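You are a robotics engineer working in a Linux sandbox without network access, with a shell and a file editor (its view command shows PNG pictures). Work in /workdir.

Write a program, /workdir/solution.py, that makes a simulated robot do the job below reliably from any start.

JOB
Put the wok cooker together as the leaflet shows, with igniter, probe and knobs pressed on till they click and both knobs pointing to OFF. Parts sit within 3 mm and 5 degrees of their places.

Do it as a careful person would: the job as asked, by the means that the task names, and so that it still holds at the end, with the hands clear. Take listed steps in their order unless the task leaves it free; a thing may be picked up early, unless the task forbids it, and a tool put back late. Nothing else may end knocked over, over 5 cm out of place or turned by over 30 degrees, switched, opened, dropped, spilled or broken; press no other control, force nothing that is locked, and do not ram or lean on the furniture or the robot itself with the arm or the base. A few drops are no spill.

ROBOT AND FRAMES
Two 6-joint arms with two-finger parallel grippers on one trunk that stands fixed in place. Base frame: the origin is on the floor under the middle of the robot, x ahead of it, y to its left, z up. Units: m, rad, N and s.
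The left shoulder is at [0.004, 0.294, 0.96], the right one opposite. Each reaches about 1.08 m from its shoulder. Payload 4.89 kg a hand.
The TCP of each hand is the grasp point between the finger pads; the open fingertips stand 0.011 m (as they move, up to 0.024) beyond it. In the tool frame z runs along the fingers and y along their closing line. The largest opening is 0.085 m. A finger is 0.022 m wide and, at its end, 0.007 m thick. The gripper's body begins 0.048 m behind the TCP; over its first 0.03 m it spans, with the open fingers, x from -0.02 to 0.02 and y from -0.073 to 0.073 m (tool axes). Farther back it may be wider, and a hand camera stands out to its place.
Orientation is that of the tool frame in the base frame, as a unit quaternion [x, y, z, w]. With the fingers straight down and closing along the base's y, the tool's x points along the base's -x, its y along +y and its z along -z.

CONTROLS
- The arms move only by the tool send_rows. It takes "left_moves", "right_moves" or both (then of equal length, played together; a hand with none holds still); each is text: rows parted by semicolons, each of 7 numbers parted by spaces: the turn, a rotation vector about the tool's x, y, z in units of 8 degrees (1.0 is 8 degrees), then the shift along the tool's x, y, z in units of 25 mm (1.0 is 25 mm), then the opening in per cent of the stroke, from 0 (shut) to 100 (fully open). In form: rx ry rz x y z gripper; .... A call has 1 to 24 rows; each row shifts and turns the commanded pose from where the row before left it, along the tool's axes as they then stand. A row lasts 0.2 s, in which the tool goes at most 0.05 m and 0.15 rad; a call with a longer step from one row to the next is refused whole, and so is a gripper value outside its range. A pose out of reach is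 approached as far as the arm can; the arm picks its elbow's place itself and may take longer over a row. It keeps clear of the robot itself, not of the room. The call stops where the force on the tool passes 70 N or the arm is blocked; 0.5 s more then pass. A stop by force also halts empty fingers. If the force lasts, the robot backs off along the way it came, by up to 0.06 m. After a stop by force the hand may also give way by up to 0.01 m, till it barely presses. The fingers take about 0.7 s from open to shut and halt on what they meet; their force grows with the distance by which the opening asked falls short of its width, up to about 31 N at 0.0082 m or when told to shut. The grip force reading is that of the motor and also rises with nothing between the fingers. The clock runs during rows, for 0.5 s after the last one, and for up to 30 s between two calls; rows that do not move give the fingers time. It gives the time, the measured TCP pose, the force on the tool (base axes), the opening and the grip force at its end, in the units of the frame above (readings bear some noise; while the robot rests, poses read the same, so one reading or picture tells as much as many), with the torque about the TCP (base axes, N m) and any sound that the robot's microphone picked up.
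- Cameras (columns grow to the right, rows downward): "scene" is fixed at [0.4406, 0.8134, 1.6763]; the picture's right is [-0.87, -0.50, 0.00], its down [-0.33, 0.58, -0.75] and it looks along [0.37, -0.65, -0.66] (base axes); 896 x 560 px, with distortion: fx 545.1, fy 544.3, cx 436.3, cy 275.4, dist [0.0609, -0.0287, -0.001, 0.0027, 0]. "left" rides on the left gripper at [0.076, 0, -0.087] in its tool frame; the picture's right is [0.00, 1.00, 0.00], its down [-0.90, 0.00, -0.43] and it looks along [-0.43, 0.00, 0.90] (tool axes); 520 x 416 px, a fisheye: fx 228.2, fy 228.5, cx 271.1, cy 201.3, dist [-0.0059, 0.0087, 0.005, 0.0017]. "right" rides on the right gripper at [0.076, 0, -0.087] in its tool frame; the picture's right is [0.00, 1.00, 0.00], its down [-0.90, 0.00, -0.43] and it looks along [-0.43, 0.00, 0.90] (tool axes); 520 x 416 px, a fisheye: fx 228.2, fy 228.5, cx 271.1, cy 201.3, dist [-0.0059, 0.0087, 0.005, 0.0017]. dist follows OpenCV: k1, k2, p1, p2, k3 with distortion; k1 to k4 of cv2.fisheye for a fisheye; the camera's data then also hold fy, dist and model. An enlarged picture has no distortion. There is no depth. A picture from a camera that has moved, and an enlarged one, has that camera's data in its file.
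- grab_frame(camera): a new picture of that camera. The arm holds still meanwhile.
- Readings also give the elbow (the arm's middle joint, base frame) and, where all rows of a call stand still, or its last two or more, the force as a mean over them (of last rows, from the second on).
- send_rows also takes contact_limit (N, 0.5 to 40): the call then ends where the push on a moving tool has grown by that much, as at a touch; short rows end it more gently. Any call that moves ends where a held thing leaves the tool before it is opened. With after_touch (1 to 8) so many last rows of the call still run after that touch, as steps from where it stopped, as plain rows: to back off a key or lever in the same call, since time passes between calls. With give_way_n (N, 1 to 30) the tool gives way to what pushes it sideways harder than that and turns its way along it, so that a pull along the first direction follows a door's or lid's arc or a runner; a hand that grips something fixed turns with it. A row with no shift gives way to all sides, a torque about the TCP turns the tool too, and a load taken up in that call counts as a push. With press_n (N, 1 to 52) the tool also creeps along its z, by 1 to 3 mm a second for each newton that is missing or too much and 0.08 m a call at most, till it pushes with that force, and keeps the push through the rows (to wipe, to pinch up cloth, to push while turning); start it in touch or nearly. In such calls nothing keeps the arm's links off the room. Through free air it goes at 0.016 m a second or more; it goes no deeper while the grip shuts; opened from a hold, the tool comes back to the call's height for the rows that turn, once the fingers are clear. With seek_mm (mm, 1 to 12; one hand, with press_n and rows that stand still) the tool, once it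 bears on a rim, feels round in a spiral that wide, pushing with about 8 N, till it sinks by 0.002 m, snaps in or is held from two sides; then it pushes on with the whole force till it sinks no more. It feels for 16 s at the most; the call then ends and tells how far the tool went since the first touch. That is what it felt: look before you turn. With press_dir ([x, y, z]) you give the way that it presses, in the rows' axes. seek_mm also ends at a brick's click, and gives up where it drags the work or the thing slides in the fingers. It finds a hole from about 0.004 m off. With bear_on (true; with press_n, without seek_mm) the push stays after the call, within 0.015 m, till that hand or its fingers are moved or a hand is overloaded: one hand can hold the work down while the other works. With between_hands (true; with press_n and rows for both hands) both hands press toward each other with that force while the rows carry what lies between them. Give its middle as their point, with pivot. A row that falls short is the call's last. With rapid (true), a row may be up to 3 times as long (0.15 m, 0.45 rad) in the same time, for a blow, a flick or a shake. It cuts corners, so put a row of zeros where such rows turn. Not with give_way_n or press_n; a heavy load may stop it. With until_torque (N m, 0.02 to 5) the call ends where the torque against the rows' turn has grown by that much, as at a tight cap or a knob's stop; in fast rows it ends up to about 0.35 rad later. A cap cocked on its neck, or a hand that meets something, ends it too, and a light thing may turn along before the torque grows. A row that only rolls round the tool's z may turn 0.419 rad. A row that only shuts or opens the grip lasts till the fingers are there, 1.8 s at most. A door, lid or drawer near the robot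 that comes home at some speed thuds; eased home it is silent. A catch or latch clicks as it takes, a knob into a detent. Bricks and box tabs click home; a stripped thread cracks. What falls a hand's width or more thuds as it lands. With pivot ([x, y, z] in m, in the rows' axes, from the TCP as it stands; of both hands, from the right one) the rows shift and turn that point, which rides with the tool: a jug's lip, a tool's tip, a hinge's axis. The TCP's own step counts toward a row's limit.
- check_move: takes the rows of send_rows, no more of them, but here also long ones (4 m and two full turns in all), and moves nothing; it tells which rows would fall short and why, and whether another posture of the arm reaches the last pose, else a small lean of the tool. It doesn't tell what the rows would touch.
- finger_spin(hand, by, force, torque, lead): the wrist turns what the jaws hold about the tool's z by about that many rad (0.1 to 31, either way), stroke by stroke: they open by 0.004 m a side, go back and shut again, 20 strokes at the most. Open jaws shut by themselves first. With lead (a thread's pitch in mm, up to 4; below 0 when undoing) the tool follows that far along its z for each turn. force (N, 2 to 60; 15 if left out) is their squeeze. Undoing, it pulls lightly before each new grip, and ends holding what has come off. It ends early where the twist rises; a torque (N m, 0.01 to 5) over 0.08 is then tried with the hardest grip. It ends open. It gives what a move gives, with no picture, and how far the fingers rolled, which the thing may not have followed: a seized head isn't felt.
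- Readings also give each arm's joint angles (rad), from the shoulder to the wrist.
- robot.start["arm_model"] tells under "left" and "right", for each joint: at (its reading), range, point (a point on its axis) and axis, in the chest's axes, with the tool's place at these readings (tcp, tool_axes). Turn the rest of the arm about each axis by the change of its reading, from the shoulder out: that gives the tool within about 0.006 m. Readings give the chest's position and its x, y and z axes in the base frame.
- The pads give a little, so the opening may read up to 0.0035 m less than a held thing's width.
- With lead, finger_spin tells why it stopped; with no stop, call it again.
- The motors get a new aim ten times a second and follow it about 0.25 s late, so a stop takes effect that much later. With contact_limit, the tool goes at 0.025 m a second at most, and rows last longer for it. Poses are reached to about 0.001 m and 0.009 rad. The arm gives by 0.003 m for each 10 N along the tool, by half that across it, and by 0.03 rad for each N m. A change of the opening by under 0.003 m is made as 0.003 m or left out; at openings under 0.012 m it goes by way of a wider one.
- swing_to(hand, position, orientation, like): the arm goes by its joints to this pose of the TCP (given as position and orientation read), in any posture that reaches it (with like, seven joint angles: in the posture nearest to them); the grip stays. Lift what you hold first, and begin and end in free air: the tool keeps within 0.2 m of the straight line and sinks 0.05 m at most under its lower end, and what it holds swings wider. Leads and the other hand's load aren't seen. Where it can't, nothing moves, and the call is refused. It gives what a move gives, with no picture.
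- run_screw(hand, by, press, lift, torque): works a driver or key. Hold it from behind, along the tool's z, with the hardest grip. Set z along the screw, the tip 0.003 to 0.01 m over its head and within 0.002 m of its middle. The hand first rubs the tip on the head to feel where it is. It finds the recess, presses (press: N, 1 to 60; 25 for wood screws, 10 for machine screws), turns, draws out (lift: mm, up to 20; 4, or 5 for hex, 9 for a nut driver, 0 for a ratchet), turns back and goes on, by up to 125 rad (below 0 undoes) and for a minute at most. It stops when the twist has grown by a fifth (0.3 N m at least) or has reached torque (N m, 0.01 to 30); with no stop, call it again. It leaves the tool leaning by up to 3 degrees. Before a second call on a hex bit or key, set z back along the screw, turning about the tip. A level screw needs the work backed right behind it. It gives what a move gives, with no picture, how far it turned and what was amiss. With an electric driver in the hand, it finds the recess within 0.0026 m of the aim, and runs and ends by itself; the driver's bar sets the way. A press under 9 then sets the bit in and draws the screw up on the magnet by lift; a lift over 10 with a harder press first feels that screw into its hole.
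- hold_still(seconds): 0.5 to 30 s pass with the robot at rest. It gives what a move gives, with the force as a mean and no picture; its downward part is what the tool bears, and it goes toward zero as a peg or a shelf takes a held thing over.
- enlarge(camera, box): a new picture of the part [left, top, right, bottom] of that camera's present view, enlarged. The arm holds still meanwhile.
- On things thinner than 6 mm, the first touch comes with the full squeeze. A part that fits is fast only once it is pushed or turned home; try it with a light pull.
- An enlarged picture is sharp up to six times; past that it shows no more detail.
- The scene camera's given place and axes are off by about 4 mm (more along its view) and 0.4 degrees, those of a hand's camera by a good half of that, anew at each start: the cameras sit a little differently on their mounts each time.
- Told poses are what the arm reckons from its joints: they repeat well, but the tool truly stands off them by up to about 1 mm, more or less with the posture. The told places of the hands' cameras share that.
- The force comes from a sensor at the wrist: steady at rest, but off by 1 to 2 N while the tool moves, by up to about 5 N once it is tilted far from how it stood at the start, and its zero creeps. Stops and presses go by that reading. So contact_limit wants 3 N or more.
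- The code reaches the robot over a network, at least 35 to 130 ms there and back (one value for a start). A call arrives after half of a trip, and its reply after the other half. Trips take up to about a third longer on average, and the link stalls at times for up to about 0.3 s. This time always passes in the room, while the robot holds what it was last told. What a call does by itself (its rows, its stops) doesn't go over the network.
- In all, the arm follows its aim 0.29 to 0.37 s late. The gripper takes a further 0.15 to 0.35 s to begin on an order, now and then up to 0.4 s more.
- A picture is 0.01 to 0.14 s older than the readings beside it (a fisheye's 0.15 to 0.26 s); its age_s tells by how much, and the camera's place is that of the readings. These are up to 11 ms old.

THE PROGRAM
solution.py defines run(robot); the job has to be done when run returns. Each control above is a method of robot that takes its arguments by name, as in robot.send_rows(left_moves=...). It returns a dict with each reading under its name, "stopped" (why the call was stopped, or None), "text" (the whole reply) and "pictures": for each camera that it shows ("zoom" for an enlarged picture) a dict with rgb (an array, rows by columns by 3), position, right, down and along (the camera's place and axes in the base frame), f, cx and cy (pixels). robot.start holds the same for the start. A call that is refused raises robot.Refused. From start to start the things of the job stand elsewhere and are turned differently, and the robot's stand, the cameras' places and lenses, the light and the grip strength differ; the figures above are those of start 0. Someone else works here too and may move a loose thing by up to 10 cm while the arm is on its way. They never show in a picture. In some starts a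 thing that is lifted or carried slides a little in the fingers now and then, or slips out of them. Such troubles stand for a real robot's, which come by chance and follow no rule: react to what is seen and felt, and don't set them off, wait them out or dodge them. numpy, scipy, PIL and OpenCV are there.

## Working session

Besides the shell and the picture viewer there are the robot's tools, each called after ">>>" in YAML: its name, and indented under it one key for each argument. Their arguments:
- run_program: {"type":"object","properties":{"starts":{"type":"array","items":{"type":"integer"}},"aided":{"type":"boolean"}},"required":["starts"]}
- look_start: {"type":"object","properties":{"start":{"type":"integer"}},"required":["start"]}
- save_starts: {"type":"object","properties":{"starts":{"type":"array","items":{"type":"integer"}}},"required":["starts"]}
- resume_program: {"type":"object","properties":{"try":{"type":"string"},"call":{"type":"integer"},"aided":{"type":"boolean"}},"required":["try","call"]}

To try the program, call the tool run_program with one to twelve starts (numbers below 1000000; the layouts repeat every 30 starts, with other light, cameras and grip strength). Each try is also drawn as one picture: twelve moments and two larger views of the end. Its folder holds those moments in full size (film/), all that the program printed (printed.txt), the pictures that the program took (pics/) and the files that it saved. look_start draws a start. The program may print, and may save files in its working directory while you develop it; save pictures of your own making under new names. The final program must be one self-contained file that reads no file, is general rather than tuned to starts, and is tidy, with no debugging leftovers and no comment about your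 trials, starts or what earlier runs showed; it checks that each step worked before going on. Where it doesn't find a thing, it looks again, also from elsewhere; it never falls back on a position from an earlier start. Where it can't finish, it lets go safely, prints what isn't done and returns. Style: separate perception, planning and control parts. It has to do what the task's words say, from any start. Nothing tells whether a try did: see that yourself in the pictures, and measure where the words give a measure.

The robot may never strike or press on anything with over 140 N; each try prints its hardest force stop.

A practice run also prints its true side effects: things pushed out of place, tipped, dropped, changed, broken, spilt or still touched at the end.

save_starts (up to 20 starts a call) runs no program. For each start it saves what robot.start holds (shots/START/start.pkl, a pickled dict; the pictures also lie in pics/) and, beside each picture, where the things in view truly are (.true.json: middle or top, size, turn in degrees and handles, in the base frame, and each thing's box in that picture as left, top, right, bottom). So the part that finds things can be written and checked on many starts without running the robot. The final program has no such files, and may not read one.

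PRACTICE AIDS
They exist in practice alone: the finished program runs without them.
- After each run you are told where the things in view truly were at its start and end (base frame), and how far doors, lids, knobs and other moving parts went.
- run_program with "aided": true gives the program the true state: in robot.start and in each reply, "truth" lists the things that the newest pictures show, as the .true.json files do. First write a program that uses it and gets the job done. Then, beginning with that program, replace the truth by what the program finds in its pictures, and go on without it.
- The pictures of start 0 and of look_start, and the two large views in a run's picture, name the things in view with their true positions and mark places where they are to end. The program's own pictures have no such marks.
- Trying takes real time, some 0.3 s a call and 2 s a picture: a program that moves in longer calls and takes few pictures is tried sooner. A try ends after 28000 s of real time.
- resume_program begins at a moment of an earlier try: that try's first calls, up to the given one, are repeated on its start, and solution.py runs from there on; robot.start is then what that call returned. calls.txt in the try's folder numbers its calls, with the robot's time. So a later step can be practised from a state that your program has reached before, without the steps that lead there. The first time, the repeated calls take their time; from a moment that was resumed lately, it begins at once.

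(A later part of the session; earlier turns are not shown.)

```bash
cd /workdir; cat src/35_scene.py
```

```text
# ======================================================================================
# Perception: the scene and the search for things in it
# ======================================================================================

BOARD_HEIGHT = 12 * MM
BOARDS = [Shape([block(-width / 2, width / 2, length, -12, 0, drawn=[2, 3])])
          for width, length in ((239, 359), (209, 339))]
COOKER_SPOTS = ((brass, [(0, 0, 30)]), (brass, [(STEM_X, STEM_Y, 9)]), (brass, [(STEM_X, -STEM_Y, 9)]),
                (copper, [(0, -PIN_Y, STEP_Z)]))
COOKER_TOP = ((pale, [(x, y, 0) for x in (-165, -125, -20, 20) for y in (-90, -65, 65, 90)] + [(-150, 0, 0)] * 4),)


@dataclass(eq=False)
class Part:
    kind: Kind
    pose: np.ndarray
    seat: object = None      # where it has been fitted
    inspected: bool = False  # whether it has been looked at from close by

    @property
    def middle(self):
        return apply(self.pose, self.kind.shape.middle)


class Scene:
    """What is known of the cooker, the drying boards and the parts."""

    def __init__(self, cooker):
        self.cooker = cooker
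        self.counter = cooker[2, 3] - COOKER_HEIGHT
        self.boards = {}  # shape -> pose
        self.parts = []

    @property
    def middle(self):
        return apply(self.cooker, COOKER.middle * [1, 1, 0])

    def fixtures(self):
        return [(COOKER, self.cooker), *self.boards.items()]

    def things(self, *left_out):
        return self.fixtures() + [(p.kind.shape, p.pose) for p in self.parts if p not in left_out]

    def distance(self, points, things, far=0.02):
        """Distance from the points to the counter and the things; it is exact up to far."""
        distance, far = points[:, 2] - self.counter, np.broadcast_to(far, len(points))
        boxes = [apply(T, lattice(*zip(*shape.bounds)).reshape(-1, 3)) for shape, T in things]
        low = np.flatnonzero(points[:, 2] - far < max(box[:, 2].max() for box in boxes))
        x, y, z, far = (np.ascontiguousarray(column[low]) for column in (*points.T, far))
        for (shape, T), box in zip(things, boxes):
            (mx, my, _), (hx, hy, _) = box.mean(0), np.ptp(box, axis=0) / 2
            near = np.flatnonzero(np.abs(y - my) - far < hy)
            near = low[near[np.maximum(np.abs(x[near] - mx) - hx, z[near] - box[:, 2].max()) < far[near]]]
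            if len(near):
                distance[near] = np.minimum(distance[near], shape.distance(apply(inverse(T), points[near])))
        return distance


def spot_match(spots, poses, views, slack):
    """How well coloured spots show in the views, for each of the poses; they may be off by slack (m)."""
    return np.mean([view.likeness(colour, slack)[view.cells(apply(poses, np.array(points) * MM))].mean(1)
                    for colour, points in spots for view in views], axis=0)


def distinct(shape, poses, scores, count, apart, is_round=False):
    """Indices of the best poses of which no two put the shape in nearly the same place."""
    marks = shape.middle + shape.radius * np.array([UP, -UP] if is_round else [UP, -UP, EX, -EX]) * 0.7
    order = np.argsort(-scores)[:4000]
    places, chosen = apply(poses[order], marks), []
    while len(order) and len(chosen) < count:
        chosen.append(order[0])
        keep = np.linalg.norm(places - places[0], axis=2).max(1) > apart
        order, places = order[keep], places[keep]
    return chosen


def find_cooker(view, heights):
    """The best fit of the cooker in a view: its brass boss and stems suggest poses, and its edges decide."""
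    size = max(int(5 * MM * view.f / view.distance), 2)
    solid = cv2.erode(view.likeness(brass), np.ones((size, size), np.uint8)) * view.clear
    blobs = cv2.connectedComponentsWithStats(np.uint8(solid > 0.5))[3][1:80]
    rays = np.column_stack([(blobs - view.centre) / view.f, np.ones(len(blobs))]) @ view.camera[:3, :3].T
    yaws = turn(np.arange(0, 360, 1.5)[:, None] * DEG * UP)
    poses = [poses_from(yaws, np.tile(view.eye + ray * (z + 25 * MM - view.eye[2]) / ray[2] - 25 * MM * UP, (240, 1)))
             for ray in rays if ray[2] < -0.2 for z in heights]
    if not poses:
        return None
    poses = np.concatenate(poses)
    scores = spot_match(COOKER_SPOTS, poses, [view], 2.5 * MM) + spot_match(COOKER_SPOTS, poses, [view], 6 * MM)
    scores *= spot_match(COOKER_TOP, poses, [view], 0) ** 2
    fits = [fit_pose(COOKER, poses[i], [view], np.array([10, 6, 4, 2, 1.5]) * MM, (0.02, (0.002, 0.002, 0.1)))
            for i in distinct(COOKER, poses, scores, 6, 0.012)]
    return max(fits, key=lambda fit: fit.support)


def overhead(view, image, low, high, z, cell):
    """An image of a view laid onto a level plane, indexed by x and y; also where it is seen."""
    points = lattice(np.arange(low[0], high[0], cell), np.arange(low[1], high[1], cell), [z])[:, :, 0]
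    pixels = view.project(points)[0]
    return view.sample(image, pixels), view.shows(pixels)


def find_board(scene, views, low, high):
    """Shape and fit of the green board that fills most of the region."""
    z, cell = scene.counter + BOARD_HEIGHT, 2 * MM
    maps, seen = zip(*(overhead(view, view.likeness(green), low, high, z, cell) for view in views))
    mask = np.sum(np.multiply(maps, seen), 0) > 0.6 * np.maximum(np.sum(seen, 0), 1)
    mask = cv2.morphologyEx(np.uint8(mask), cv2.MORPH_OPEN, np.ones((4, 4), np.uint8))
    labels, count = ndimage.label(ndimage.binary_dilation(mask, iterations=12))
    if not count:
        return None
    cells = np.argwhere(mask & (labels == 1 + np.argmax(np.bincount(labels.ravel())[1:])))
    centre, size, angle = cv2.minAreaRect(np.float32(cells))
    T = pose(turn(UP * (angle + 90 * (size[0] > size[1])) * DEG), [*(low[:2] + np.array(centre) * cell), z])
    fits = [(shape, fit_pose(shape, T, views, np.array([10, 5, 3]) * MM, ((0.02, 0.02, 1e-4), (1e-4, 1e-4, 0.1)),
                             blockers=[(COOKER, scene.cooker)], colour=green, density=160)) for shape in BOARDS]
    return max(fits, key=lambda item: item[1].contour)


class Hull:
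    """How surely each cell of a region is filled with a colour: every view that sees it has to show that colour."""

    CELL = 2.5 * MM

    def __init__(self, scene, views, colour, low, high):
        self.low = np.array([low[0], low[1], scene.counter])
        grid = lattice(*(np.arange(a, b, self.CELL, dtype=np.float32) for a, b in zip(self.low, high)))
        self.values = np.zeros(grid.shape[:3], np.float32)
        points, live = grid.reshape(-1, 3), np.arange(grid[..., 0].size)
        total, least, seen = np.zeros(len(live)), np.ones(len(live)), np.zeros(len(live))
        to_cooker = inverse(scene.cooker)
        for view in views:
            pixels = view.cells(points[live])
            value, shown = view.likeness(colour)[pixels], view.clear[pixels] > 0
            local = apply(to_cooker, points[live])
            enter, leave = COOKER.solids[0].crossing(local, apply(to_cooker, view.eye) - local)
            shown &= (enter > leave) | (leave < 0)
            cells = live[shown]
            total[cells] += value[shown]
            least[cells] = np.minimum(least[cells], value[shown])
            seen[cells] += 1
            live = live[seen[live] - total[live] < 1.8]
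        mean = total[live] / np.maximum(seen[live], 1)
        self.values.flat[live] = (0.35 * least[live] + 0.65 * mean ** 3) * (seen[live] >= min(2, len(views)))
        self.values[[0, -1]] = self.values[:, [0, -1]] = self.values[:, :, [0, -1]] = 0
        for shape, T in scene.things():
            self.erase(shape, T)

    def erase(self, shape, T):
        cells = np.argwhere(self.values > 0)
        cells = cells[np.linalg.norm(self.low + cells * self.CELL - apply(T, shape.middle), axis=1) < shape.radius + 0.01]
        inside = shape.distance(apply(inverse(T), self.low + cells * self.CELL)) < (0 if shape in BOARDS else 2.5 * MM)
        self.values[tuple(cells[inside].T)] = 0

    def at(self, points):
        index = np.clip(((points - self.low) / self.CELL + 0.5).astype(np.intp), 0, np.array(self.values.shape) - 1)
        return self.values[index[..., 0], index[..., 1], index[..., 2]]

    def match(self, shape, poses, probes=None):
        inside, around = (points[:probes] for points in probe_points(shape))
        return self.at(apply(poses, inside)).mean(1) - 0.8 * self.at(apply(poses, around)).mean(1)


@lru_cache(None)
def probe_points(shape):
    """Points spread through a shape's inside, and through a shell around it."""
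    low, high = shape.bounds
    points = lattice(*(spaced(a - 8 * MM, b + 8 * MM, 1.5 * MM) for a, b in zip(low, high))).reshape(-1, 3)
    distance = shape.distance(points)

    def spread(points, count):
        chosen, gap = [len(points) // 2], np.full(len(points), np.inf)
        while len(chosen) < count:
            gap = np.minimum(gap, np.linalg.norm(points - points[chosen[-1]], axis=1))
            chosen.append(np.argmax(gap))
        return points[chosen]

    return spread(points[distance < -1.4 * MM], 60), spread(points[np.abs(distance - 5.5 * MM) < 1.5 * MM], 90)


def edge_match(shape, poses, views, blur):
    """How well the shape's creases lie along picture edges, for each of many poses; self-hiding is ignored."""
    creases = shape.creases(2 * MM)
    picked = np.random.default_rng(0).permutation(len(creases[0]))[:72]
    points, tangents, a, b, convex = (column[picked] for column in creases)
    total, count = np.zeros(len(poses)), np.zeros(len(poses))
    for view in views:
        to_camera = np.float32(inverse(view.camera) @ poses)
        eyes = -np.einsum("nij,ni->nj", to_camera[:, :3, :3], to_camera[:, :3, 3])
        front_a, front_b = (eyes @ n.T > np.sum(n * points, 1) for n in (a, b))
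        facing = np.where(convex, front_a | front_b, front_a & front_b)
        p = to_camera[:, :3, :3] @ np.float32(points.T) + to_camera[:, :3, 3:]
        t = to_camera[:, :3, :3] @ np.float32(tangents.T)
        x, y = p[:, 0] / p[:, 2], p[:, 1] / p[:, 2]
        along = (t[:, 0] - x * t[:, 2]) - 1j * (t[:, 1] - y * t[:, 2])
        u, v = (np.clip(c * view.f + view.centre[k] + 0.5, 0, view.size[k] - 1).astype(np.int32)
                for k, c in enumerate((x, y)))
        facing &= view.clear[v, u] > 0
        total -= np.sum((view.edge_field(blur)[v, u] * along * along).real / (np.abs(along) ** 2 + 0.05) * facing, 1)
        count += facing.sum(1)
    return total / np.maximum(count, 20 * len(views))


def climb(shape, T, score, random):
    """A better pose near T by random steps that shrink."""
    for size in (1, 1, 0.7, 0.5, 0.35):
        steps = random.normal(size=(60, 6)) * size * np.repeat([2.2 * MM, min(3.5 * MM / shape.radius, 0.15)], 3)
        steps[0] = 0
        rotations = turn(steps[:, 3:]) @ T[:3, :3]
        poses = poses_from(rotations, apply(T, shape.middle) + steps[:, :3] - rotations @ shape.middle)
        T = poses[np.argmax(score(poses))]
    return T


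def unrest(scene, kind, T, left_out=()):
    """How far (m) the part is from resting: sunk in, hovering, or leaning past the places that bear it."""
    skin = apply(T, kind.shape.skin(3 * MM if kind.shape.radius < 0.04 else 5 * MM))
    gaps = scene.distance(skin, scene.things(*left_out))
    bearing = cv2.convexHull(np.float32(skin[gaps < max(gaps.min(), 0) + 0.1 * kind.shape.radius, :2]))
    overhang = -cv2.pointPolygonTest(bearing, tuple(apply(T, probe_points(kind.shape)[0].mean(0))[:2]), True)
    return max(abs(gaps.min()) - 2.5 * MM, 0) + max(overhang - 1.5 * MM, 0)


def levelled(kind, T):
    """The nearest pose in which the part's axis is upright or, for one that may lie on its side, level."""
    axis = T[:3, 2]
    lying = ON_SIDE in kind.rests and abs(axis[2]) < 0.7
    return turned_about(T, turn_onto(axis, unit(axis * [1, 1, 0]) if lying else UP), apply(T, kind.shape.middle))


def fit_part(kind, T, views, scene, reaches=(4, 2.5, 1.2), spread=(0.01, 0.25), left_out=(), **options):
    middle = apply(T, kind.shape.middle)
    blockers = [(shape, place) for shape, place in scene.things(*left_out) if shape not in BOARDS
                and np.linalg.norm(apply(place, shape.middle) - middle) < shape.radius + kind.shape.radius + 0.03]
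    return fit_pose(kind.shape, T, views, np.array(reaches) * MM, spread, blockers=blockers, colour=kind.colour,
                    **options)


class Search:
    """Finds parts in a region from several views of it."""

    ENOUGH = 1.0  # the least merit of a find

    def __init__(self, scene, views, low, high, levels):
        self.scene, self.views, self.low, self.high, self.levels = scene, views, low, high, levels
        self.hulls = {}
        self.random = np.random.default_rng(0)

    def hull(self, colour):
        if colour not in self.hulls:
            top = [*self.high[:2], max(self.levels) + (0.075 if colour is black else 0.045)]
            self.hulls[colour] = Hull(self.scene, self.views, colour, self.low, top)
        return self.hulls[colour]

    def colour_match(self, kind, poses, slack=1.5 * MM, probes=None):
        match = 0.5 if kind.colour is None else self.hull(kind.colour).match(kind.shape, poses, probes)
        if kind.spots:
            match = match + spot_match(kind.spots, poses, self.views, slack) - 0.6
        return match

    def looks(self, kind, poses, blur):
        edges = 0 if kind.shape is PLUG else 1  # a plug shows hardly any creases
        return np.concatenate([self.colour_match(kind, batch, blur)
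                               + (edges and edge_match(kind.shape, batch, self.views, blur))
                               for batch in np.array_split(poses, len(poses) // 3000 + 1)])

    def resting_poses(self, kind, budget):
        """Poses in which the part would rest on one of the levels, with its inside in its colour if it has one."""
        if kind.colour is None:
            axes = (np.arange(a + 0.6 * kind.shape.radius, b, 5 * MM) for a, b in zip(self.low[:2], self.high[:2]))
            return poses_from(np.eye(3), lattice(*axes, self.levels).reshape(-1, 3))
        hull, inside = self.hull(kind.colour), probe_points(kind.shape)[0][:6]
        anchors = self.low[:2] + np.argwhere(hull.values[::2, ::2].max(2) > 0.2) * 2 * hull.CELL
        found = [np.zeros((0, 4, 4))]
        for rest, level in itertools.product(kind.rests, self.levels):
            R = turn(np.array(rest) * DEG)
            height = level - (kind.shape.skin(4 * MM) @ R[2]).min()
            count = 1 if kind.round and not any(rest) else 40 if kind.shape.radius > 0.04 else 18
            for yawed in turn(np.outer(np.arange(count), UP) * 2 * np.pi / count) @ R:
                offsets = inside @ yawed.T
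                positions = np.column_stack([anchors - offsets[0, :2], np.full(len(anchors), height)])
                positions = positions[hull.at(positions + offsets[0]) > 0.1]
                poses = poses_from(yawed, positions[hull.at(positions[:, None] + offsets).mean(1) > 0.18])
                if len(poses):
                    found.append(poses[np.argsort(-self.colour_match(kind, poses, 4 * MM, 20))[:budget // count]])
        return np.concatenate(found)

    def candidates(self, kind, count, budget):
        poses = self.resting_poses(kind, budget)
        if not len(poses):
            return []
        apart = min(0.35 * kind.shape.radius, 0.015)
        chosen = distinct(kind.shape, poses, self.looks(kind, poses, 3 * MM), 10 + 10 * count, apart, kind.round)
        poses = np.array([climb(kind.shape, poses[i], lambda p: self.looks(kind, p, 1.5 * MM), self.random)
                          for i in chosen])
        chosen = distinct(kind.shape, poses, self.looks(kind, poses, 1.5 * MM), 2 + 2 * count, apart / 2, kind.round)
        return [(kind, fit_part(kind, poses[i], self.views, self.scene)) for i in chosen]

    def merit(self, kind, fit):
        return (fit.contour + float(np.squeeze(self.colour_match(kind, fit.pose[None])))
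                - min(40 * unrest(self.scene, kind, fit.pose), 0.6))

    def polished(self, kind, fit):
        """The best of a fit and its rivals: level, and for the plugs end for end."""
        flat = levelled(kind, fit.pose)
        starts = [flat] if angle_between(flat[:3, 2], fit.pose[:3, 2]) < 45 * DEG else []
        if kind.shape is PLUG:
            about = apply(flat, 10 * MM * UP)
            starts += [turned_about(flat, turn(UP * yaw * DEG), about) for yaw in (20, -20, 180, 160, 200)]
        rivals = [fit_part(kind, T, self.views, self.scene, spread=(0.01, (1e-3, 1e-3, 0.3))) for T in starts]
        margin = 0.15 if kind.shape is PLUG else 0.02
        return max(rivals + [fit], key=lambda rival: self.merit(kind, rival) - margin * (rival is fit))

    def find(self, wanted):
        """Add as many of the wanted kinds to the scene as can be found; gives the new parts."""
        wanted, found = list(wanted), []
        for budget in (1600, 8000):
            pool = [item for kind in dict.fromkeys(wanted) for item in self.candidates(kind, wanted.count(kind), budget)]
            while pool:
                merits = [self.merit(*item) for item in pool]
                kind, fit = pool.pop(int(np.argmax(merits)))
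                if max(merits) < self.ENOUGH - 0.35:
                    break
                fit = self.polished(kind, fit)
                if self.merit(kind, fit) >= self.ENOUGH:
                    found.append(Part(kind, fit.pose))
                    found[-1].info = self.merit(kind, fit), fit  #DEV
                    self.scene.parts.append(found[-1])
                    wanted.remove(kind)
                    for hull in self.hulls.values():
                        hull.erase(kind.shape, fit.pose)
                    pool = [item for item in pool if item[0] in wanted]
        return found
```

```bash
cd /workdir; cat src/40_planning.py
```

```text
# ======================================================================================
# Planning: reach, clearance, paths, viewpoints and grips
# ======================================================================================

BACK_OFF, LIFT = 48 * MM, 32 * MM  # the straight strokes along the fingers and upwards at a grip
WIDE_GAP, NARROW_GAP = 7 * MM, 3 * MM  # between each open pad and the part
CAMERA_PLACE, CAMERA_TILT = np.array([76, 0, -87]) * MM, 25.4 * DEG


class Kinematics:
    """One arm with its elbow up. A posture is (heading, shoulder, elbow, hand pitch, hand swing, hand roll)."""

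    UPPER_ARM, FOREARM, WRIST_SIDE, WRIST_LINK, HAND = 0.425, 0.392, 0.134, 0.1, 0.242
    LOW = np.array([-2.0, -1.0, 0.25, -1.5, -1.15, -2.9])
    HIGH = np.array([2.0, 1.6, 2.6, 1.15, 1.15, 2.9])

    def __init__(self, side, chest):
        self.sign = 1 if side == "left" else -1
        self.base = np.add(chest, [0.06, 0.42 * self.sign, 0])

    @staticmethod
    def axes(heading):
        c, s = np.cos(heading), np.sin(heading)
        return np.stack([c, s, 0 * c], -1), np.stack([-s, c, 0 * c], -1)

    def postures(self, tools):
        x, z = tools[..., :3, 0], tools[..., :3, 2]
        wrist = tools[..., :3, 3] - self.HAND * z - self.base
        aside = np.arcsin(np.minimum(self.WRIST_SIDE / np.hypot(wrist[..., 0], wrist[..., 1]), 1))
        heading = np.arctan2(wrist[..., 1], wrist[..., 0]) + self.sign * aside
        ahead, left = self.axes(heading)
        swing = np.arcsin(np.clip(np.sum(z * left, -1), -1, 1))
        pitch = np.arctan2(-np.sum(z * ahead, -1), -z[..., 2])
        link = np.cos(pitch)[..., None] * ahead - np.sin(pitch)[..., None] * UP
        end = wrist - self.WRIST_LINK * link
        out, up = np.sum(end * ahead, -1), end[..., 2]
        bend = (out ** 2 + up ** 2 - self.UPPER_ARM ** 2 - self.FOREARM ** 2) / (2 * self.UPPER_ARM * self.FOREARM)
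        elbow = np.arccos(np.clip(bend, -1, 1))
        shoulder = np.arctan2(out, up) - np.arctan2(self.FOREARM * np.sin(elbow),
                                                    self.UPPER_ARM + self.FOREARM * np.cos(elbow))
        roll = np.arctan2(np.sum(np.cross(x, link) * z, -1), -np.sum(link * x, -1))
        return np.stack([heading, shoulder, elbow, pitch, swing, roll], -1)

    def links(self, postures):
        """The tool poses of postures, and points along the forearm and the wrist."""
        ahead, left = self.axes(postures[:, 0])
        _, shoulder, elbow, pitch, swing, roll = postures.T[..., None]
        joint = self.base + self.UPPER_ARM * (np.sin(shoulder) * ahead + np.cos(shoulder) * UP)
        end = joint + self.FOREARM * (np.sin(shoulder + elbow) * ahead + np.cos(shoulder + elbow) * UP)
        link = np.cos(pitch) * ahead - np.sin(pitch) * UP
        corner = end - self.sign * self.WRIST_SIDE * left
        wrist = corner + self.WRIST_LINK * link
        z = np.sin(swing) * left - np.cos(swing) * (np.sin(pitch) * ahead + np.cos(pitch) * UP)
        x = -np.cos(roll) * link - np.sin(roll) * np.cross(z, link)
        points = [0.5 * joint + 0.5 * end, 0.25 * joint + 0.75 * end, end, (end + corner) / 2, corner, wrist]
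        return poses_from(np.stack([x, np.cross(z, x), z], -1), wrist + self.HAND * z), np.stack(points, 1)

    def allows(self, postures):
        return np.all((postures > self.LOW) & (postures < self.HIGH), axis=-1)

    def strain(self, tools):
        """The cost of holding the tool at each pose; infinite out of reach or where the camera meets the arm."""
        postures = self.postures(tools)
        _, _, elbow, _, swing, roll = postures.T
        cost = 2 * np.maximum(0.7 - elbow, 0) ** 2 + 0.3 * swing ** 2 + 0.04 * roll ** 2
        cost[~self.allows(postures)] = np.inf
        near = np.flatnonzero(np.isfinite(cost))
        camera = apply(tools[near], CAMERA_PLACE[None] - 0.01 * UP)
        cost[near[np.linalg.norm(self.links(postures[near])[1][:, :3] - camera, axis=2).min(1) < 0.115]] = np.inf
        return cost


def backed_off(tools, distance=BACK_OFF):
    return shifted(tools, -distance * tools[..., :3, 2])


@dataclass
class Rating:
    """For each arm and grip: the cost at one place, the part's pose that achieves it, and the pads' gap."""
    cost: np.ndarray
    pose: np.ndarray
    gap: np.ndarray


@dataclass
class Move:
    """One carry of a part, to its seat or to a place where it can be gripped anew."""
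    cost: float
    part: Part
    side: str
    grip: Grip
    source: np.ndarray
    gap: float
    target: np.ndarray
    seat: object


class Planner:
    REGRIP = 2.0  # the cost of putting a part down on the way
    ARM_RADIUS = 0.06

    def __init__(self, scene, kinematics):
        self.scene, self.kinematics = scene, kinematics
        self.setbacks = []  # (kind, side, tool pose) of grips that did not work

    def gaps(self, tools, spheres, things, far):
        """The room round each sphere at each tool pose, up to far; behind the work stand things not modelled."""
        points = apply(tools, spheres[:, :3]).reshape(-1, 3)
        radii = np.tile(spheres[:, 3], len(tools))
        reach = radii + np.tile(np.broadcast_to(far, len(spheres)), len(tools))
        rear = self.scene.middle[0] + 0.15 + np.minimum(0.7 * (points[:, 2] - self.scene.counter), 0.2)
        distance = np.minimum(self.scene.distance(points, things, reach), 0.8 * (rear - points[:, 0]))
        return (distance - radii).reshape(len(tools), len(spheres))

    def arm_gaps(self, side, tools, things):
        arm = self.kinematics[side]
        points = arm.links(arm.postures(tools))[1]
        distance = self.scene.distance(points.reshape(-1, 3), things, self.ARM_RADIUS + 0.05)
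        return distance.reshape(points.shape[:2]).min(1) - self.ARM_RADIUS

    def crowding(self, tools, opening, things):
        """The cost of the hand's nearness to things; infinite where it would touch one."""
        spheres = hand_spheres(round(opening, 4))
        share = (self.gaps(tools, spheres, things, spheres[:, 4]) / spheres[:, 4]).min(1)
        return np.where(share > 0.05, 2.5 * np.maximum(1 - share, 0) ** 2, np.inf)

    def path(self, side, start, goal, opening, load=None):
        """Closely spaced tool poses from start to goal, arched as far as it takes to clear everything.

        load is (part, its pose in the tool frame).
        """
        arm, spheres = self.kinematics[side], hand_spheres(round(opening, 4))[::2, :4]
        things = self.scene.things(*(load or ())[:1])
        if load:
            skin = apply(load[1], load[0].kind.shape.skin(12 * MM))
            spheres = np.vstack([spheres, np.column_stack([skin, np.zeros(len(skin))])])
        first, last = arm.postures(start), arm.postures(goal)
        best = None
        for rise in (0, 0.03, 0.06, 0.1, 0.15, 0.22, 0.3):
            raised = [posture - rise * np.eye(6)[1] for posture in (first, last)]
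            postures = np.vstack([np.linspace(first, raised[0], 8), np.linspace(*raised, 60), np.linspace(raised[1], last, 8)])
            tools = arm.links(postures)[0]
            room = np.minimum(self.gaps(tools, spheres, things, 0.03).min(1), self.arm_gaps(side, tools, things))
            way = np.gradient(np.cumsum(np.append(0, pose_steps(tools))))
            cost = rise + 60 * np.sum(way * np.maximum(1 - room / 0.03, 0) ** 3)
            if best is None or cost < best[0]:
                best = cost, tools
            if room.min() > 0.03:
                break
        return best[1]

    def viewpoint(self, side, now, point, azimuth, elevation, distance, above_axis=16 * DEG):
        """A tool pose whose camera sees the point, clear of the fingers, from about the given direction."""
        wish = turn(UP * azimuth * DEG) @ turn(EY * elevation * DEG) @ EX
        sights = unit(wish + lattice(np.arange(-0.15, 1.3, 0.15), np.arange(-0.45, 0.5, 0.15), [0]).reshape(-1, 3))
        sight_in_tool = turn(EY * (above_axis - CAMERA_TILT)) @ UP
        level = np.array([turn_onto(DOWN @ sight_in_tool, sight) @ DOWN for sight in sights])
        rolls = np.arange(-165, 166, 15) * DEG
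        rotations = np.concatenate([turn(sights * roll) @ level for roll in rolls])
        sights = np.tile(sights, (len(rolls), 1))
        tools = poses_from(rotations, point - distance * sights - rotations @ CAMERA_PLACE)
        arm = self.kinematics[side]
        cost = (arm.strain(tools) + 3 * angle_between(sights, wish)
                + 0.25 * np.abs(arm.postures(tools) - arm.postures(now)).max(1))
        order = np.argsort(cost)[:200]
        tools = tools[order[np.isfinite(cost[order])]]
        things = self.scene.things()
        free = (self.gaps(tools, hand_spheres(STROKE)[::2], things, 0.03).min(1, initial=1) > 0.025)
        free &= self.arm_gaps(side, tools, things) > 0.025
        return tools[np.argmax(free)] if free.any() else None

    @staticmethod
    def holds(kind, T):
        """Every way to grip a part from above: the grip's number, the part's equivalent pose, the tool's pose."""
        spins = np.eye(4)[None]
        if kind.round:
            topmost = np.arctan2(T[2, 1], T[2, 0]) if abs(T[2, 2]) < 0.99 else 0
            spins = poses_from(turn(np.outer(topmost + np.arange(0, 360, 10) * DEG, UP)), np.zeros((36, 3)))
        index, poses = np.tile(np.arange(len(kind.grips)), len(spins)), np.repeat(T @ spins, len(kind.grips), 0)
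        tools = poses @ np.array([grip.tool for grip in kind.grips])[index]
        downward = tools[:, 2, 2] < -0.2
        return index[downward], poses[downward], tools[downward]

    def effort(self, side, tools):
        """The cost of gripping at each pose, with the strokes before and after, as far as reach goes."""
        arm = self.kinematics[side]
        cost = arm.strain(tools) + 0.4 * np.arccos(np.clip(-tools[:, 2, 2], -1, 1)) ** 2
        for stroke in (backed_off(tools), shifted(tools, LIFT * UP)):
            near = np.flatnonzero(np.isfinite(cost))
            cost[near[~arm.allows(arm.postures(stroke[near]))]] = np.inf
        return cost

    def rate(self, kind, T, things, gaps):
        """Rate all grips on a part at pose T among the things."""
        index, poses, tools = self.holds(kind, T)
        widths = np.array([grip.width for grip in kind.grips])[index]
        effort = np.array([self.effort(side, tools) for side in self.kinematics])
        for row, side in zip(effort, self.kinematics):
            near = np.flatnonzero(np.isfinite(row))
            row[near[self.arm_gaps(side, tools[near], things) < 0.015]] = np.inf
            for tool in (tool for k, s, tool in self.setbacks if k is kind and s == side):
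                row += 1.5 * ((np.linalg.norm(tools[:, :3, 3] - tool[:3, 3], axis=1) < 0.03)
                              & (np.sum(tools[:, :3, :3] * tool[:3, :3], axis=(1, 2)) > 2.7))
        crowding = np.full((len(gaps), len(tools)), np.inf)
        for width in np.unique(widths):
            live = np.flatnonzero((widths == width) & np.isfinite(effort).any(0))
            shut = self.stroke_crowding(tools[live], [lift * UP for lift in (0, 0.014, LIFT)], width, things)
            live, shut = live[np.isfinite(shut)], shut[np.isfinite(shut)]
            backs = [-back * tools[live, :3, 2] for back in (0, 0.012, 0.03, BACK_OFF)]
            for row, gap in zip(crowding, gaps):
                opened = self.stroke_crowding(tools[live], backs, width + 2 * gap, things + [(kind.shape, T)])
                row[live] = np.maximum(shut, opened) + 0.3 * (gap < max(gaps))
        cost = effort + crowding.min(0)
        per_grip = np.where(index == np.arange(len(kind.grips))[:, None], cost[:, None], np.inf)
        best = per_grip.argmin(2)
        return Rating(per_grip.min(2), poses[best], np.array(gaps)[crowding.argmin(0)][best])

    def stroke_crowding(self, tools, offsets, opening, things):
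        worst = np.zeros(len(tools))
        for offset in offsets:
            live = np.flatnonzero(np.isfinite(worst))
            worst[live] = np.maximum(worst[live], self.crowding(shifted(tools, offset)[live], opening, things))
        return worst

    def waystations(self, part):
        """Free resting poses for a part on the boards and the cooker's top, with the least cost of each grip there."""
        kind, things = part.kind, self.scene.things(part)
        attitudes = [np.eye(3)] if kind.round else list(turn(np.outer(np.arange(12), UP) * 30 * DEG))
        if kind.shape is PLUG:
            attitudes += list(turn(np.outer(np.arange(12), UP) * 30 * DEG) @ turn(np.array(ON_SIDE) * DEG))
        spots = np.vstack([apply(T, lattice(*(spaced(a + 0.02, b - 0.02, 0.03) for a, b in shape.solids[0].box.T[:2]),
                                            [0]).reshape(-1, 3)) for shape, T in self.scene.fixtures()])
        stations, bounds = [], []
        for R in attitudes:
            skin = kind.shape.skin(6 * MM) @ R.T
            foot = (skin.min(0) + skin.max(0)) / 2 * [1, 1, 0] + skin[:, 2].min() * UP
            outline = cv2.convexHull(np.float32(skin[:, :2] - foot[:2]))[:, 0]
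            outline = np.vstack([outline * (1 + 0.012 / np.linalg.norm(outline, axis=1, keepdims=True)), outline / 2, [(0, 0)]])
            points = (spots[:, None] + np.insert(outline, 2, 0, axis=1)).reshape(-1, 3)
            borne = self.scene.distance(points - 3 * MM * UP, self.scene.fixtures()).reshape(len(spots), -1).max(1) < -2 * MM
            free = self.scene.distance(points + 8 * MM * UP, things).reshape(len(spots), -1).min(1) > 7 * MM
            places = poses_from(R, spots[borne & free] - foot)
            index, _, tools = self.holds(kind, pose(R, -foot))
            above = np.array([(apply(tool, hand_spheres(round(kind.grips[i].width + 2 * NARROW_GAP, 4))[:, :3])[:, 2]
                               - hand_spheres(STROKE)[:, 3]).min() > 0 for i, tool in zip(index, tools)])
            index, tools = index[above], tools[above]
            for place in places:
                bound = np.full((len(self.kinematics), len(kind.grips)), np.inf)
                for row, side in zip(bound, self.kinematics):
                    np.minimum.at(row, index, self.effort(side, shifted(tools, place[:3, 3] + foot)))
                stations.append(place)
                bounds.append(bound)
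        return stations, np.array(bounds)

    def best_move(self, parts, seats, direct=True):
        """The cheapest next carry that leads one of the parts to one of the seats; None if there is none."""
        moves, places, picks = [], {}, {}
        for part in parts:
            kind = part.kind
            for seat in seats:
                if seat.kind is kind and seat not in places:
                    place = shifted(self.scene.cooker @ seat.place, seat.drop * MM * UP)
                    places[seat] = self.rate(kind, place, self.scene.things(part), [NARROW_GAP])
                    places[seat].pose = shifted(places[seat].pose, -seat.drop * MM * UP)
            picks[part] = self.rate(kind, part.pose, self.scene.things(part), [WIDE_GAP, NARROW_GAP])
            moves += [self.move(part, picks[part], place, 0, seat) for seat, place in places.items()
                      if seat.kind is kind and direct]
        for part in sorted(parts, key=lambda part: picks[part].cost.min()):
            finish = np.min([place.cost for seat, place in places.items() if seat.kind is part.kind], axis=0)
            limit = min([move.cost for move in moves], default=np.inf)
            if picks[part].cost.min() + finish.min() + self.REGRIP + 0.5 < limit:
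                moves += self.detours(part, picks[part], finish, limit)
        return min((move for move in moves if np.isfinite(move.cost)), key=lambda move: move.cost, default=None)

    def move(self, part, pick, place, rest, seat):
        cost = pick.cost + place.cost + rest + [grip.cost for grip in part.kind.grips]
        best = np.unravel_index(np.argmin(cost), cost.shape)
        return Move(cost[best], part, list(self.kinematics)[best[0]], part.kind.grips[best[1]], pick.pose[best],
                    pick.gap[best], place.pose[best], seat)

    def detours(self, part, pick, finish, limit):
        """The first carry of the best route by one or two waystations, which are rated in full only as needed."""
        stations, costs = self.waystations(part)
        grips, ratings = np.array([grip.cost for grip in part.kind.grips]), {}
        for _ in range(40 if stations else 0):
            by_one = (costs + grips + finish).min((1, 2)) + self.REGRIP
            onward = costs + by_one[:, None, None]
            by_two = (costs + grips + onward.min(0)).reshape(len(stations), -1)
            rest = np.minimum(by_one, by_two.min(1) + self.REGRIP)
            total = (pick.cost + grips + costs).min((1, 2)) + rest
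            route = [np.argmin(total)]
            if not total[route[0]] < limit:
                break
            if rest[route[0]] < by_one[route[0]]:
                route.append(onward.reshape(len(stations), -1)[:, by_two[route[0]].argmin()].argmin())
            unrated = [k for k in route if k not in ratings]
            if not unrated:
                return [self.move(part, pick, ratings[route[0]], rest[route[0]], None)]
            for k in unrated:
                ratings[k] = self.rate(part.kind, stations[k], self.scene.things(part), [WIDE_GAP])
                costs[k] = ratings[k].cost
            if len(ratings) % 12 < len(unrated):
                costs[[k not in ratings for k in range(len(stations))]] += 0.25
        return []
```

```bash
cd /workdir; cat src/50_control.py src/60_job.py dev/hooks.py dev/build.py
```

```text
# ======================================================================================
# Control: one arm with its gripper and camera
# ======================================================================================

class Trouble(Exception):
    """Something did not go as planned; another attempt may put it right."""


class Arm:
    LONGEST_ROW, MOST_ROWS = 45 * MM, 24
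    TOUCH = 4.0  # N

    def __init__(self, robot, side):
        self.robot, self.side = robot, side
        self.opening = STROKE  # as last ordered
        self.note(robot.start)
        self.aim = self.tool   # where the rows sent so far have left the commanded pose
        self.fisheye = robot.start["pictures"][side]
        self.told_mount = inverse(self.tool) @ camera_pose(self.fisheye)
        self.mount = None

    def note(self, reply):
        rotation = Rotation.from_quat(reply[f"{self.side}_orientation"]).as_matrix()
        self.tool = pose(rotation, reply[f"{self.side}_position"])
        self.width = reply[f"{self.side}_opening"]
        self.force = np.array(reply[f"{self.side}_force"])
        self.clicked = "click" in reply["text"].lower()

    def send(self, poses, **options):
        """Take the tool through the poses, a row each; gives why the robot stopped, or None."""
        for first in range(0, len(poses), self.MOST_ROWS):
            rows = []
            for T in poses[first:first + self.MOST_ROWS]:
                step, self.aim = inverse(self.aim) @ T, T
                row = (*turn_vector(step[:3, :3]) / (8 * DEG), *step[:3, 3] / (25 * MM), 100 * self.opening / STROKE)
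                rows.append(" ".join(f"{value:.4f}" for value in row))
            reply = self.robot.send_rows(**{f"{self.side}_moves": "; ".join(rows)}, **options)
            self.note(reply)
            miss = pose_steps(np.array([self.aim, self.tool]), 0.15)[0]
            dev_reply(self, reply, options, len(rows), miss)  #DEV
            self.aim = between(self.aim, self.tool, 1 if reply["stopped"] or miss > 2.5 * MM else 0.4)
            if reply["stopped"]:
                return reply["stopped"]
            if miss > 12 * MM and "press_n" not in options:
                return "the arm fell short"
        return None

    def line(self, goal, step, start=None):
        start = self.aim if start is None else start
        count = int(pose_steps(np.array([start, goal]))[0] / step) + 1
        return [between(start, goal, (k + 1) / count) for k in range(count)]

    def follow(self, path):
        """Move through free air along closely spaced poses, gently at both ends."""
        way = np.append(0, np.cumsum(pose_steps(path) + 1e-9))
        count = 1
        while True:
            steps = np.minimum(np.minimum(np.arange(count, 0, -1) * 0.012, np.arange(1, count + 1) * 0.018), self.LONGEST_ROW)
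            if steps.sum() >= way[-1]:
                break
            count += 1
        places = np.interp(np.cumsum(steps) * way[-1] / steps.sum(), way, np.arange(len(path)))
        poses = [between(path[int(p)], path[min(int(p) + 1, len(path) - 1)], p % 1) for p in places]
        stopped = self.send(poses + poses[-1:])
        if stopped:
            raise Trouble(f"the {self.side} arm stopped on its way: {stopped}")

    def glide(self, goal):
        self.follow(np.array([self.aim] + self.line(goal, 0.01)))

    def feel(self, goal, slow=0.0, start=None):
        """Move straight towards goal, slowly over the last stretch, till something is touched; gives whether it was."""
        poses = self.line(start, 5 * MM) if start is not None else []
        start = self.aim if start is None else start
        length = np.linalg.norm(goal[:3, 3] - start[:3, 3])
        near = between(goal, start, min(slow / max(length, 1e-6), 1))
        poses += self.line(near, 5 * MM, start) + (self.line(goal, 1.5 * MM, near) if slow else [])
        return self.send(poses, contact_limit=self.TOUCH) is not None

    def push_down(self, force, rows=5, **options):
        return self.send([self.aim] * rows, press_n=force, press_dir=(-self.aim[2, :3]).round(4).tolist(), **options)

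    def set_opening(self, opening):
        self.opening = float(np.clip(opening, 0, STROKE))
        self.send([self.aim])

    def enlarged(self, box):
        box = np.clip(box, 0, np.tile(self.fisheye["rgb"].shape[1::-1], 2)).round().astype(int).tolist()
        reply = self.robot.enlarge(camera=self.side, box=box)
        dev_truth(reply)  #DEV
        return reply["pictures"]["zoom"]

    def calibrate(self):
        """Find the camera's true place on the hand from its open fingers; gives whether that worked."""
        self.mount = calibrate_mount(self.enlarged([150, 190, 392, 330]), self.told_mount)
        return self.mount is not None

    def look(self, point, radius):
        """An enlarged view of what lies within radius of a point."""
        sight = apply(inverse(self.tool @ self.told_mount), point)
        distance, f = np.linalg.norm(sight), self.fisheye["f"]
        centre = (self.fisheye["cx"], self.fisheye["cy"]) + f * angle_between(sight, UP) * unit(sight[:2])
        half = max(f * np.arctan(radius / distance), 44)
        picture = self.enlarged(np.concatenate([centre - half, centre + half]))
        self.tool = camera_pose(picture) @ inverse(self.told_mount)
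        return View(picture, self.tool @ self.mount, (self.tool, self.width), distance)


# ======================================================================================
# The job
# ======================================================================================

class Job:
    OVERVIEWS = ((0.62, 0.2, -10), (0.62, -0.1, -10), (0.55, 0.35, 10))  # x, y and heading (degrees) of the left hand
    SURVEY_SIGHTS = ((0, 90), (-70, 58), (0, 52), (70, 58))  # azimuth and elevation in degrees
    BOARD_LOADS = ([DRIP_BOWL, LARGE_CROWN, SMALL_CROWN, PROBE, IGNITER],
                   [FLAME_RING, FLAME_CAP] + 4 * [FINGER] + 2 * [GAS_KNOB])

    def __init__(self, robot):
        self.arms = {side: Arm(robot, side) for side in ("left", "right")}
        self.kinematics = {side: Kinematics(side, robot.start["chest position"]) for side in self.arms}
        self.scene = self.planner = None
        self.active = None  # the arm that is out over the counter
        self.load = None    # (part, its pose in the tool frame) while one is held

    # ---- moving about

    def travel(self, arm, goal):
        if self.active not in (None, arm):
            self.park(self.active)
        self.active = arm
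        arm.follow(self.planner.path(arm.side, arm.aim, goal, max(arm.opening, arm.width), self.load))

    def park(self, arm):
        self.travel(arm, pose(DOWN, [0.42, 0.48 * self.kinematics[arm.side].sign, self.scene.counter + 0.33]))
        self.active = None

    def views_of(self, arm, point, radius, distance, sights):
        views = []
        arm.opening = STROKE
        for azimuth, elevation in sights:
            tool = self.planner.viewpoint(arm.side, arm.aim, point, azimuth, elevation, distance)
            if tool is not None:
                self.travel(arm, tool)
                if arm.mount is not None or arm.calibrate():
                    views.append(arm.look(point, radius))
        return views

    # ---- finding things

    def find_the_cooker(self):
        arm = self.arms["left"]
        for x, y, heading in self.OVERVIEWS:
            arm.glide(pose(turn(UP * heading * DEG) @ turn(-EY * 15 * DEG) @ DOWN, [x, y, 1.27]))
            if arm.mount is None and not arm.calibrate():
                continue
            view = arm.look(apply(arm.tool, np.array([-0.03, 0, 0.3])), 0.3)
            fit = find_cooker(view, (0.94, 0.96, 0.98))
            if fit and fit.support > 0.42:
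                self.scene = Scene(fit.pose)
                self.planner = Planner(self.scene, self.kinematics)
                self.park(self.arms["right"])
                views = [view] + self.views_of(arm, self.scene.middle, 0.19, 0.3, [(-10, 65)])
                fit = fit_pose(COOKER, fit.pose, views, np.array([6, 3, 2, 1]) * MM, (0.02, (0.002, 0.002, 0.1)), density=200)
                dev_fit("cooker", COOKER, fit, views)  #DEV
                self.scene.cooker, self.scene.counter = fit.pose, fit.pose[2, 3] - COOKER_HEIGHT
                return True
        return False

    def survey(self, side):
        """Look over the counter on one side of the cooker for the board there and the parts that belong to it."""
        scene, sign = self.scene, self.kinematics[side].sign
        corners = scene.middle + np.array([(-0.28, 0.1 * sign, 0), (0.2, 0.62 * sign, 0)])
        low, high = corners.min(0), corners.max(0)
        centre = scene.middle + [-0.08, 0.33 * sign, -0.045]
        views = self.views_of(self.arms[side], centre, 0.24, 0.4, [(sign * a, e) for a, e in self.SURVEY_SIGHTS])
        board, fit = find_board(scene, views, low, high)
        scene.boards[board] = fit.pose
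        search = Search(scene, views, low, high, (scene.counter, scene.counter + BOARD_HEIGHT))
        found = search.find(self.BOARD_LOADS[BOARDS.index(board)])
        dev_found(side, found, views, scene)  #DEV

    def inspect(self, part):
        """Look at a part from close by and find it anew; it is dropped from the scene if it is not there."""
        scene, middle, radius = self.scene, part.middle, part.kind.shape.radius + 0.035
        side = self.nearest_arm(middle)
        views = self.views_of(self.arms[side], middle, radius, 0.2, ((-55, 62), (0, 88), (55, 62)))
        scene.parts.remove(part)
        found = Search(scene, views, middle - radius, middle + radius, self.levels(middle)).find([part.kind])
        dev_found("inspect", found, views, scene)  #DEV
        for new in found:
            new.inspected = True

    def nearest_arm(self, point):
        return min(self.arms, key=lambda side: np.linalg.norm(point - self.kinematics[side].base)
                   - 0.1 * (self.arms[side] is self.active))

    def levels(self, point):
        scene = self.scene
        on_top = COOKER.distance(apply(inverse(scene.cooker), point * [1, 1, 0] + (scene.counter + 0.03) * UP)) < 0
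        return (scene.cooker[2, 3],) if on_top else (scene.counter, scene.counter + BOARD_HEIGHT)

    # ---- handling a part

    def pick_up(self, move):
        arm, part, grip = self.arms[move.side], move.part, move.grip
        part.pose = move.source
        before = backed_off(part.pose @ grip.tool)
        roomy = np.isfinite(self.planner.crowding(before[None], STROKE, self.scene.things())[0])
        arm.opening = STROKE if roomy else grip.width + 2 * move.gap
        self.travel(arm, before)
        view = arm.look(part.middle, part.kind.shape.radius + 0.015)
        fit = refit_resting(self.scene, part, [view])
        dev_fit("pick " + part.kind.name, part.kind.shape, fit, [view], part.pose)  #DEV
        if fit.contour < 0.25:
            part.inspected = False
            self.inspect(part)
            raise Trouble(f"the {part.kind.name} is not where it was seen")
        part.pose = nearest_equivalent(part.kind, fit.pose, part.pose)
        tool = part.pose @ grip.tool
        arm.opening = grip.width + 2 * move.gap
        arm.glide(backed_off(tool, 0.04))
        if arm.feel(tool, slow=6 * MM) and np.linalg.norm(arm.tool[:3, 3] - tool[:3, 3]) > 3 * MM:
            arm.glide(backed_off(arm.aim))
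            self.planner.setbacks.append((part.kind, arm.side, tool))
            self.inspect(part)
            raise Trouble(f"the fingers met something beside the {part.kind.name}")
        arm.set_opening(0)
        held = inverse(arm.tool) @ part.pose
        held = shifted(held, (apply(inverse(grip.tool), part.kind.shape.middle) - apply(held, part.kind.shape.middle)) * EY)
        dev_note(f"grip {grip.width * 1000:.1f} reads {arm.width * 1000:.1f}")  #DEV
        if not -4 * MM < arm.width - grip.width < 4 * MM:
            arm.set_opening(max(arm.width, grip.width) + 2 * move.gap)
            arm.glide(backed_off(arm.aim))
            self.planner.setbacks.append((part.kind, arm.side, tool))
            self.inspect(part)
            raise Trouble(f"the grip on the {part.kind.name} failed")
        self.load = part, held
        arm.glide(shifted(arm.aim, LIFT * UP))

    def line_up(self, arm, target, seat):
        """Bring the held part above its target and sight both; gives the part's pose at the target."""
        scene, (part, held) = self.scene, self.load
        kind = part.kind
        height = LIFT if kind is DRIP_BOWL or not seat else (seat.entry + 20) * MM
        for _ in range(3):
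            self.travel(arm, shifted(target @ inverse(held), height * UP))
            middle = apply(target, kind.shape.middle) + 0.4 * height * UP
            view = arm.look(middle, max(kind.shape.radius + 0.03, 0.065))
            fit = fit_held(kind, held, view)
            dev_fit("held " + kind.name, kind.shape, fit, [view], arm.tool @ held)  #DEV
            held = inverse(arm.tool) @ nearest_equivalent(kind, fit.pose, arm.tool @ held)
            self.load = part, held
            if seat:
                assembly = fit_assembly(scene, view, [(kind.shape, fit.pose)])
                dev_fit("assembly", COOKER, assembly, [view], scene.cooker)  #DEV
                target = nearest_equivalent(kind, assembly.pose @ seat.place, target)
            goal = shifted(target @ inverse(held), height * UP)
            if pose_steps(np.array([goal, arm.tool]), 0.06)[0] < 5 * MM:
                break
        return target

    def lower(self, arm, target, seat):
        """Lower the held part to the target; gives how far above it the part has stopped."""
        goal = target @ inverse(self.load[1])
        entry = (seat.entry if seat else 0) * MM
        arm.feel(shifted(goal, -3 * MM * UP), slow=entry + 7 * MM, start=shifted(goal, (entry + 10 * MM) * UP))
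        left = arm.tool[2, 3] - goal[2, 3]
        dev_note(f"lowered: left {left * 1000:.1f} off {((arm.tool - goal)[:2, 3] * 1000).round(1)}")  #DEV
        if seat and left > entry / 2:
            arm.push_down(10, seek_mm=4)
            dev_note(f"sought: off {((arm.tool - goal)[:3, 3] * 1000).round(1)}")  #DEV
        if seat and seat.clicks:
            arm.push_down(32)
            dev_note(f"pressed: off {((arm.tool - goal)[:3, 3] * 1000).round(1)}")  #DEV
        return arm.tool[2, 3] - goal[2, 3]

    def let_go(self, arm, width):
        part, held = self.load
        part.pose = arm.tool @ held
        arm.set_opening(width + 2 * NARROW_GAP)
        self.load = None
        arm.glide(backed_off(arm.aim))

    def carry(self, move):
        arm, part = self.arms[move.side], move.part
        self.pick_up(move)
        target = self.line_up(arm, move.target, move.seat)
        self.lower(arm, target, move.seat)
        self.let_go(arm, move.grip.width)
        part.pose, part.seat = target, move.seat
        arm.set_opening(STROKE)
        view = arm.look(part.middle, max(part.kind.shape.radius + 0.02, 0.05))
        fit = fit_part(part.kind, target, [view], self.scene, (2.5, 1.5, 0.8), (3 * MM, 0.08), [part], density=140)
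        dev_fit("after " + part.kind.name, part.kind.shape, fit, [view], target)  #DEV

    # ---- the leaflet's steps

    def open_seats(self, step):
        return [seat for seat in step if not any(part.seat is seat for part in self.scene.parts)]

    def advance(self, seats):
        """Make one carry towards filling the seats."""
        def loose():
            return [part for part in self.scene.parts if not part.seat and any(part.kind is s.kind for s in seats)]

        for part in loose():
            if not part.inspected and (part.kind.shape is PLUG or part.pose[2, 2] < 0.99):
                self.inspect(part)
        move = self.planner.best_move(loose(), seats)
        if move is None:
            raise Trouble("no way was found to bring a part to its place")
        dev_move(move)  #DEV
        self.carry(move)

    def run(self):
        if not self.find_the_cooker():
            print("Not done: the cooker was not found.")
            return
        for side in ("right", "left"):
            self.survey(side)
        for step in LEAFLET:
            for _ in range(3 * len(step) + 1):
                if self.open_seats(step):
                    try:
                        self.advance(self.open_seats(step))
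                    except Trouble as trouble:
                        print(trouble)
                        if self.load:
                            self.let_go(self.active, self.active.width)
        self.park(self.active)


def run(robot):
    dev_run(robot, Job)  #DEV
    return  #DEV
    Job(robot).run()
# ---- development hooks
import pickle, time, traceback, os
LOG=[]; TXT=open('log.txt','w'); STATE=dict(clock=0.0,truth=None,n=0)
np.set_printoptions(linewidth=200,suppress=True)
def dev_note(s):
    TXT.write(f"[{STATE['clock']:.0f}] {s}\n"); TXT.flush()
def dev_reply(arm,reply,options,n,miss):
    STATE['clock']=reply['clock']
    extra={k:v for k,v in reply.items() if not k.startswith(('left_','right_','chest')) and k not in('text','pictures','clock','stopped','truth')}
    if options or reply['stopped'] or miss>0.0025 or extra:
        dev_note(f"   {arm.side[0]} n{n} {({k:v for k,v in options.items() if k!='press_dir'})} miss {miss*1000:.1f} F{arm.force.round(1)} w{arm.width*1000:.1f} stop={reply['stopped']} {extra or ''}")
    LOG.append(('reply',reply['clock'],reply['text']))
def dev_truth(reply):
    STATE['truth']=reply.get('truth')
def _pack(v):
    return dict(jpg=cv2.imencode('.png',v.rgb[...,::-1])[1].tobytes(),f=v.f,cx=v.centre[0],cy=v.centre[1],camera=v.camera,hand=v.hand,distance=v.distance)
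_packed={}
def _views(views):
    for v in views:
        if not hasattr(v,'pk'): v.pk=_pack(v)
    return [v.pk for v in views]
def _shape_name(shape):
    return [k for k,v in globals().items() if v is shape][0]
def _kind_name(kind):
    return [k for k,v in globals().items() if v is kind][0]
def _scene():
    sc=STATE['job'].scene
    seats=[s for step in LEAFLET for s in step]
    return dict(cooker=sc.cooker.copy(),counter=sc.counter,boards=[(BOARDS.index(b),T.copy()) for b,T in sc.boards.items()],parts=[(_kind_name(p.kind),p.pose.copy(),seats.index(p.seat) if p.seat else None) for p in sc.parts])
def dev_fit(name,shape,fit,views,was=None):
    s=f"#{len(LOG)} {name}: c{fit.contour:.2f} s{fit.support:.2f} n{fit.count} at {apply(fit.pose,shape.middle).round(4)}"
    if was is not None: s+=f" moved {((apply(fit.pose,shape.middle)-apply(was,shape.middle))*1000).round(1)} turned {np.degrees(turn_vector(fit.pose[:3,:3]@was[:3,:3].T)).round(1)}"
    if STATE['truth']:
        c=apply(fit.pose,shape.middle); t=min((t for t in STATE['truth'] if 'centre' in t),key=lambda t:np.linalg.norm(t['centre']-c))
        s+=f" | {t['name'][-8:]} {((t['centre']-c)*1000).round(1)} t{t['tilt']}"
    dev_note(s); LOG.append(('fit',name,_shape_name(shape),fit.pose,was,_views(views),_scene(),STATE['truth']))
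def dev_found(name,found,views,scene):
    dev_note(f"#{len(LOG)} {name}: "+' | '.join(f"{p.kind.name.split()[-1]} {p.info[0]:.2f} {p.middle.round(3)} t{np.degrees(np.arccos(min(1,p.pose[2,2]))):.0f}" for p in found))
    LOG.append(('found',name,_views(views),_scene()))
def dev_move(m):
    a,b=m.source@m.grip.tool,m.target@m.grip.tool
    dev_note(f"== {m.part.kind.name}{'' if m.seat else ' >>'} {m.side} cost {m.cost:.1f} tilt {np.degrees(np.arccos(min(1,-a[2,2]))):.0f}/{np.degrees(np.arccos(min(1,-b[2,2]))):.0f} gap {m.gap*1000:.0f} grip {m.part.kind.grips.index(m.grip) if False else [g is m.grip for g in m.part.kind.grips].index(True)}")
_print=print
def print(*a):
    _print(*a); dev_note('!! '+' '.join(map(str,a)))
def dev_run(robot,Job):
    t0=time.time()
    try:
        STATE['job']=job=Job(robot); job.run()
    except Exception:
        print(traceback.format_exc())
    pickle.dump(LOG,open('log.pkl','wb'))
    _print(f"clock {STATE['clock']:.0f} real {time.time()-t0:.0f} cpu {time.process_time():.0f}")
import sys,glob
final='final' in sys.argv
src=''.join(open(f).read() for f in sorted(glob.glob('/workdir/src/*.py')))
if final: src=''.join(l for l in src.splitlines(True) if '#DEV' not in l)
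else:
    src+='\n\n'+open('/workdir/dev/hooks.py').read()
    for extra in sys.argv[1:]: src+='\n\n'+(open(extra).read() if extra.endswith('.py') else extra)+'\n'
compile(src,'solution.py','exec'); open('/workdir/solution.py','w').write(src); print('built',len(src.splitlines()))
```

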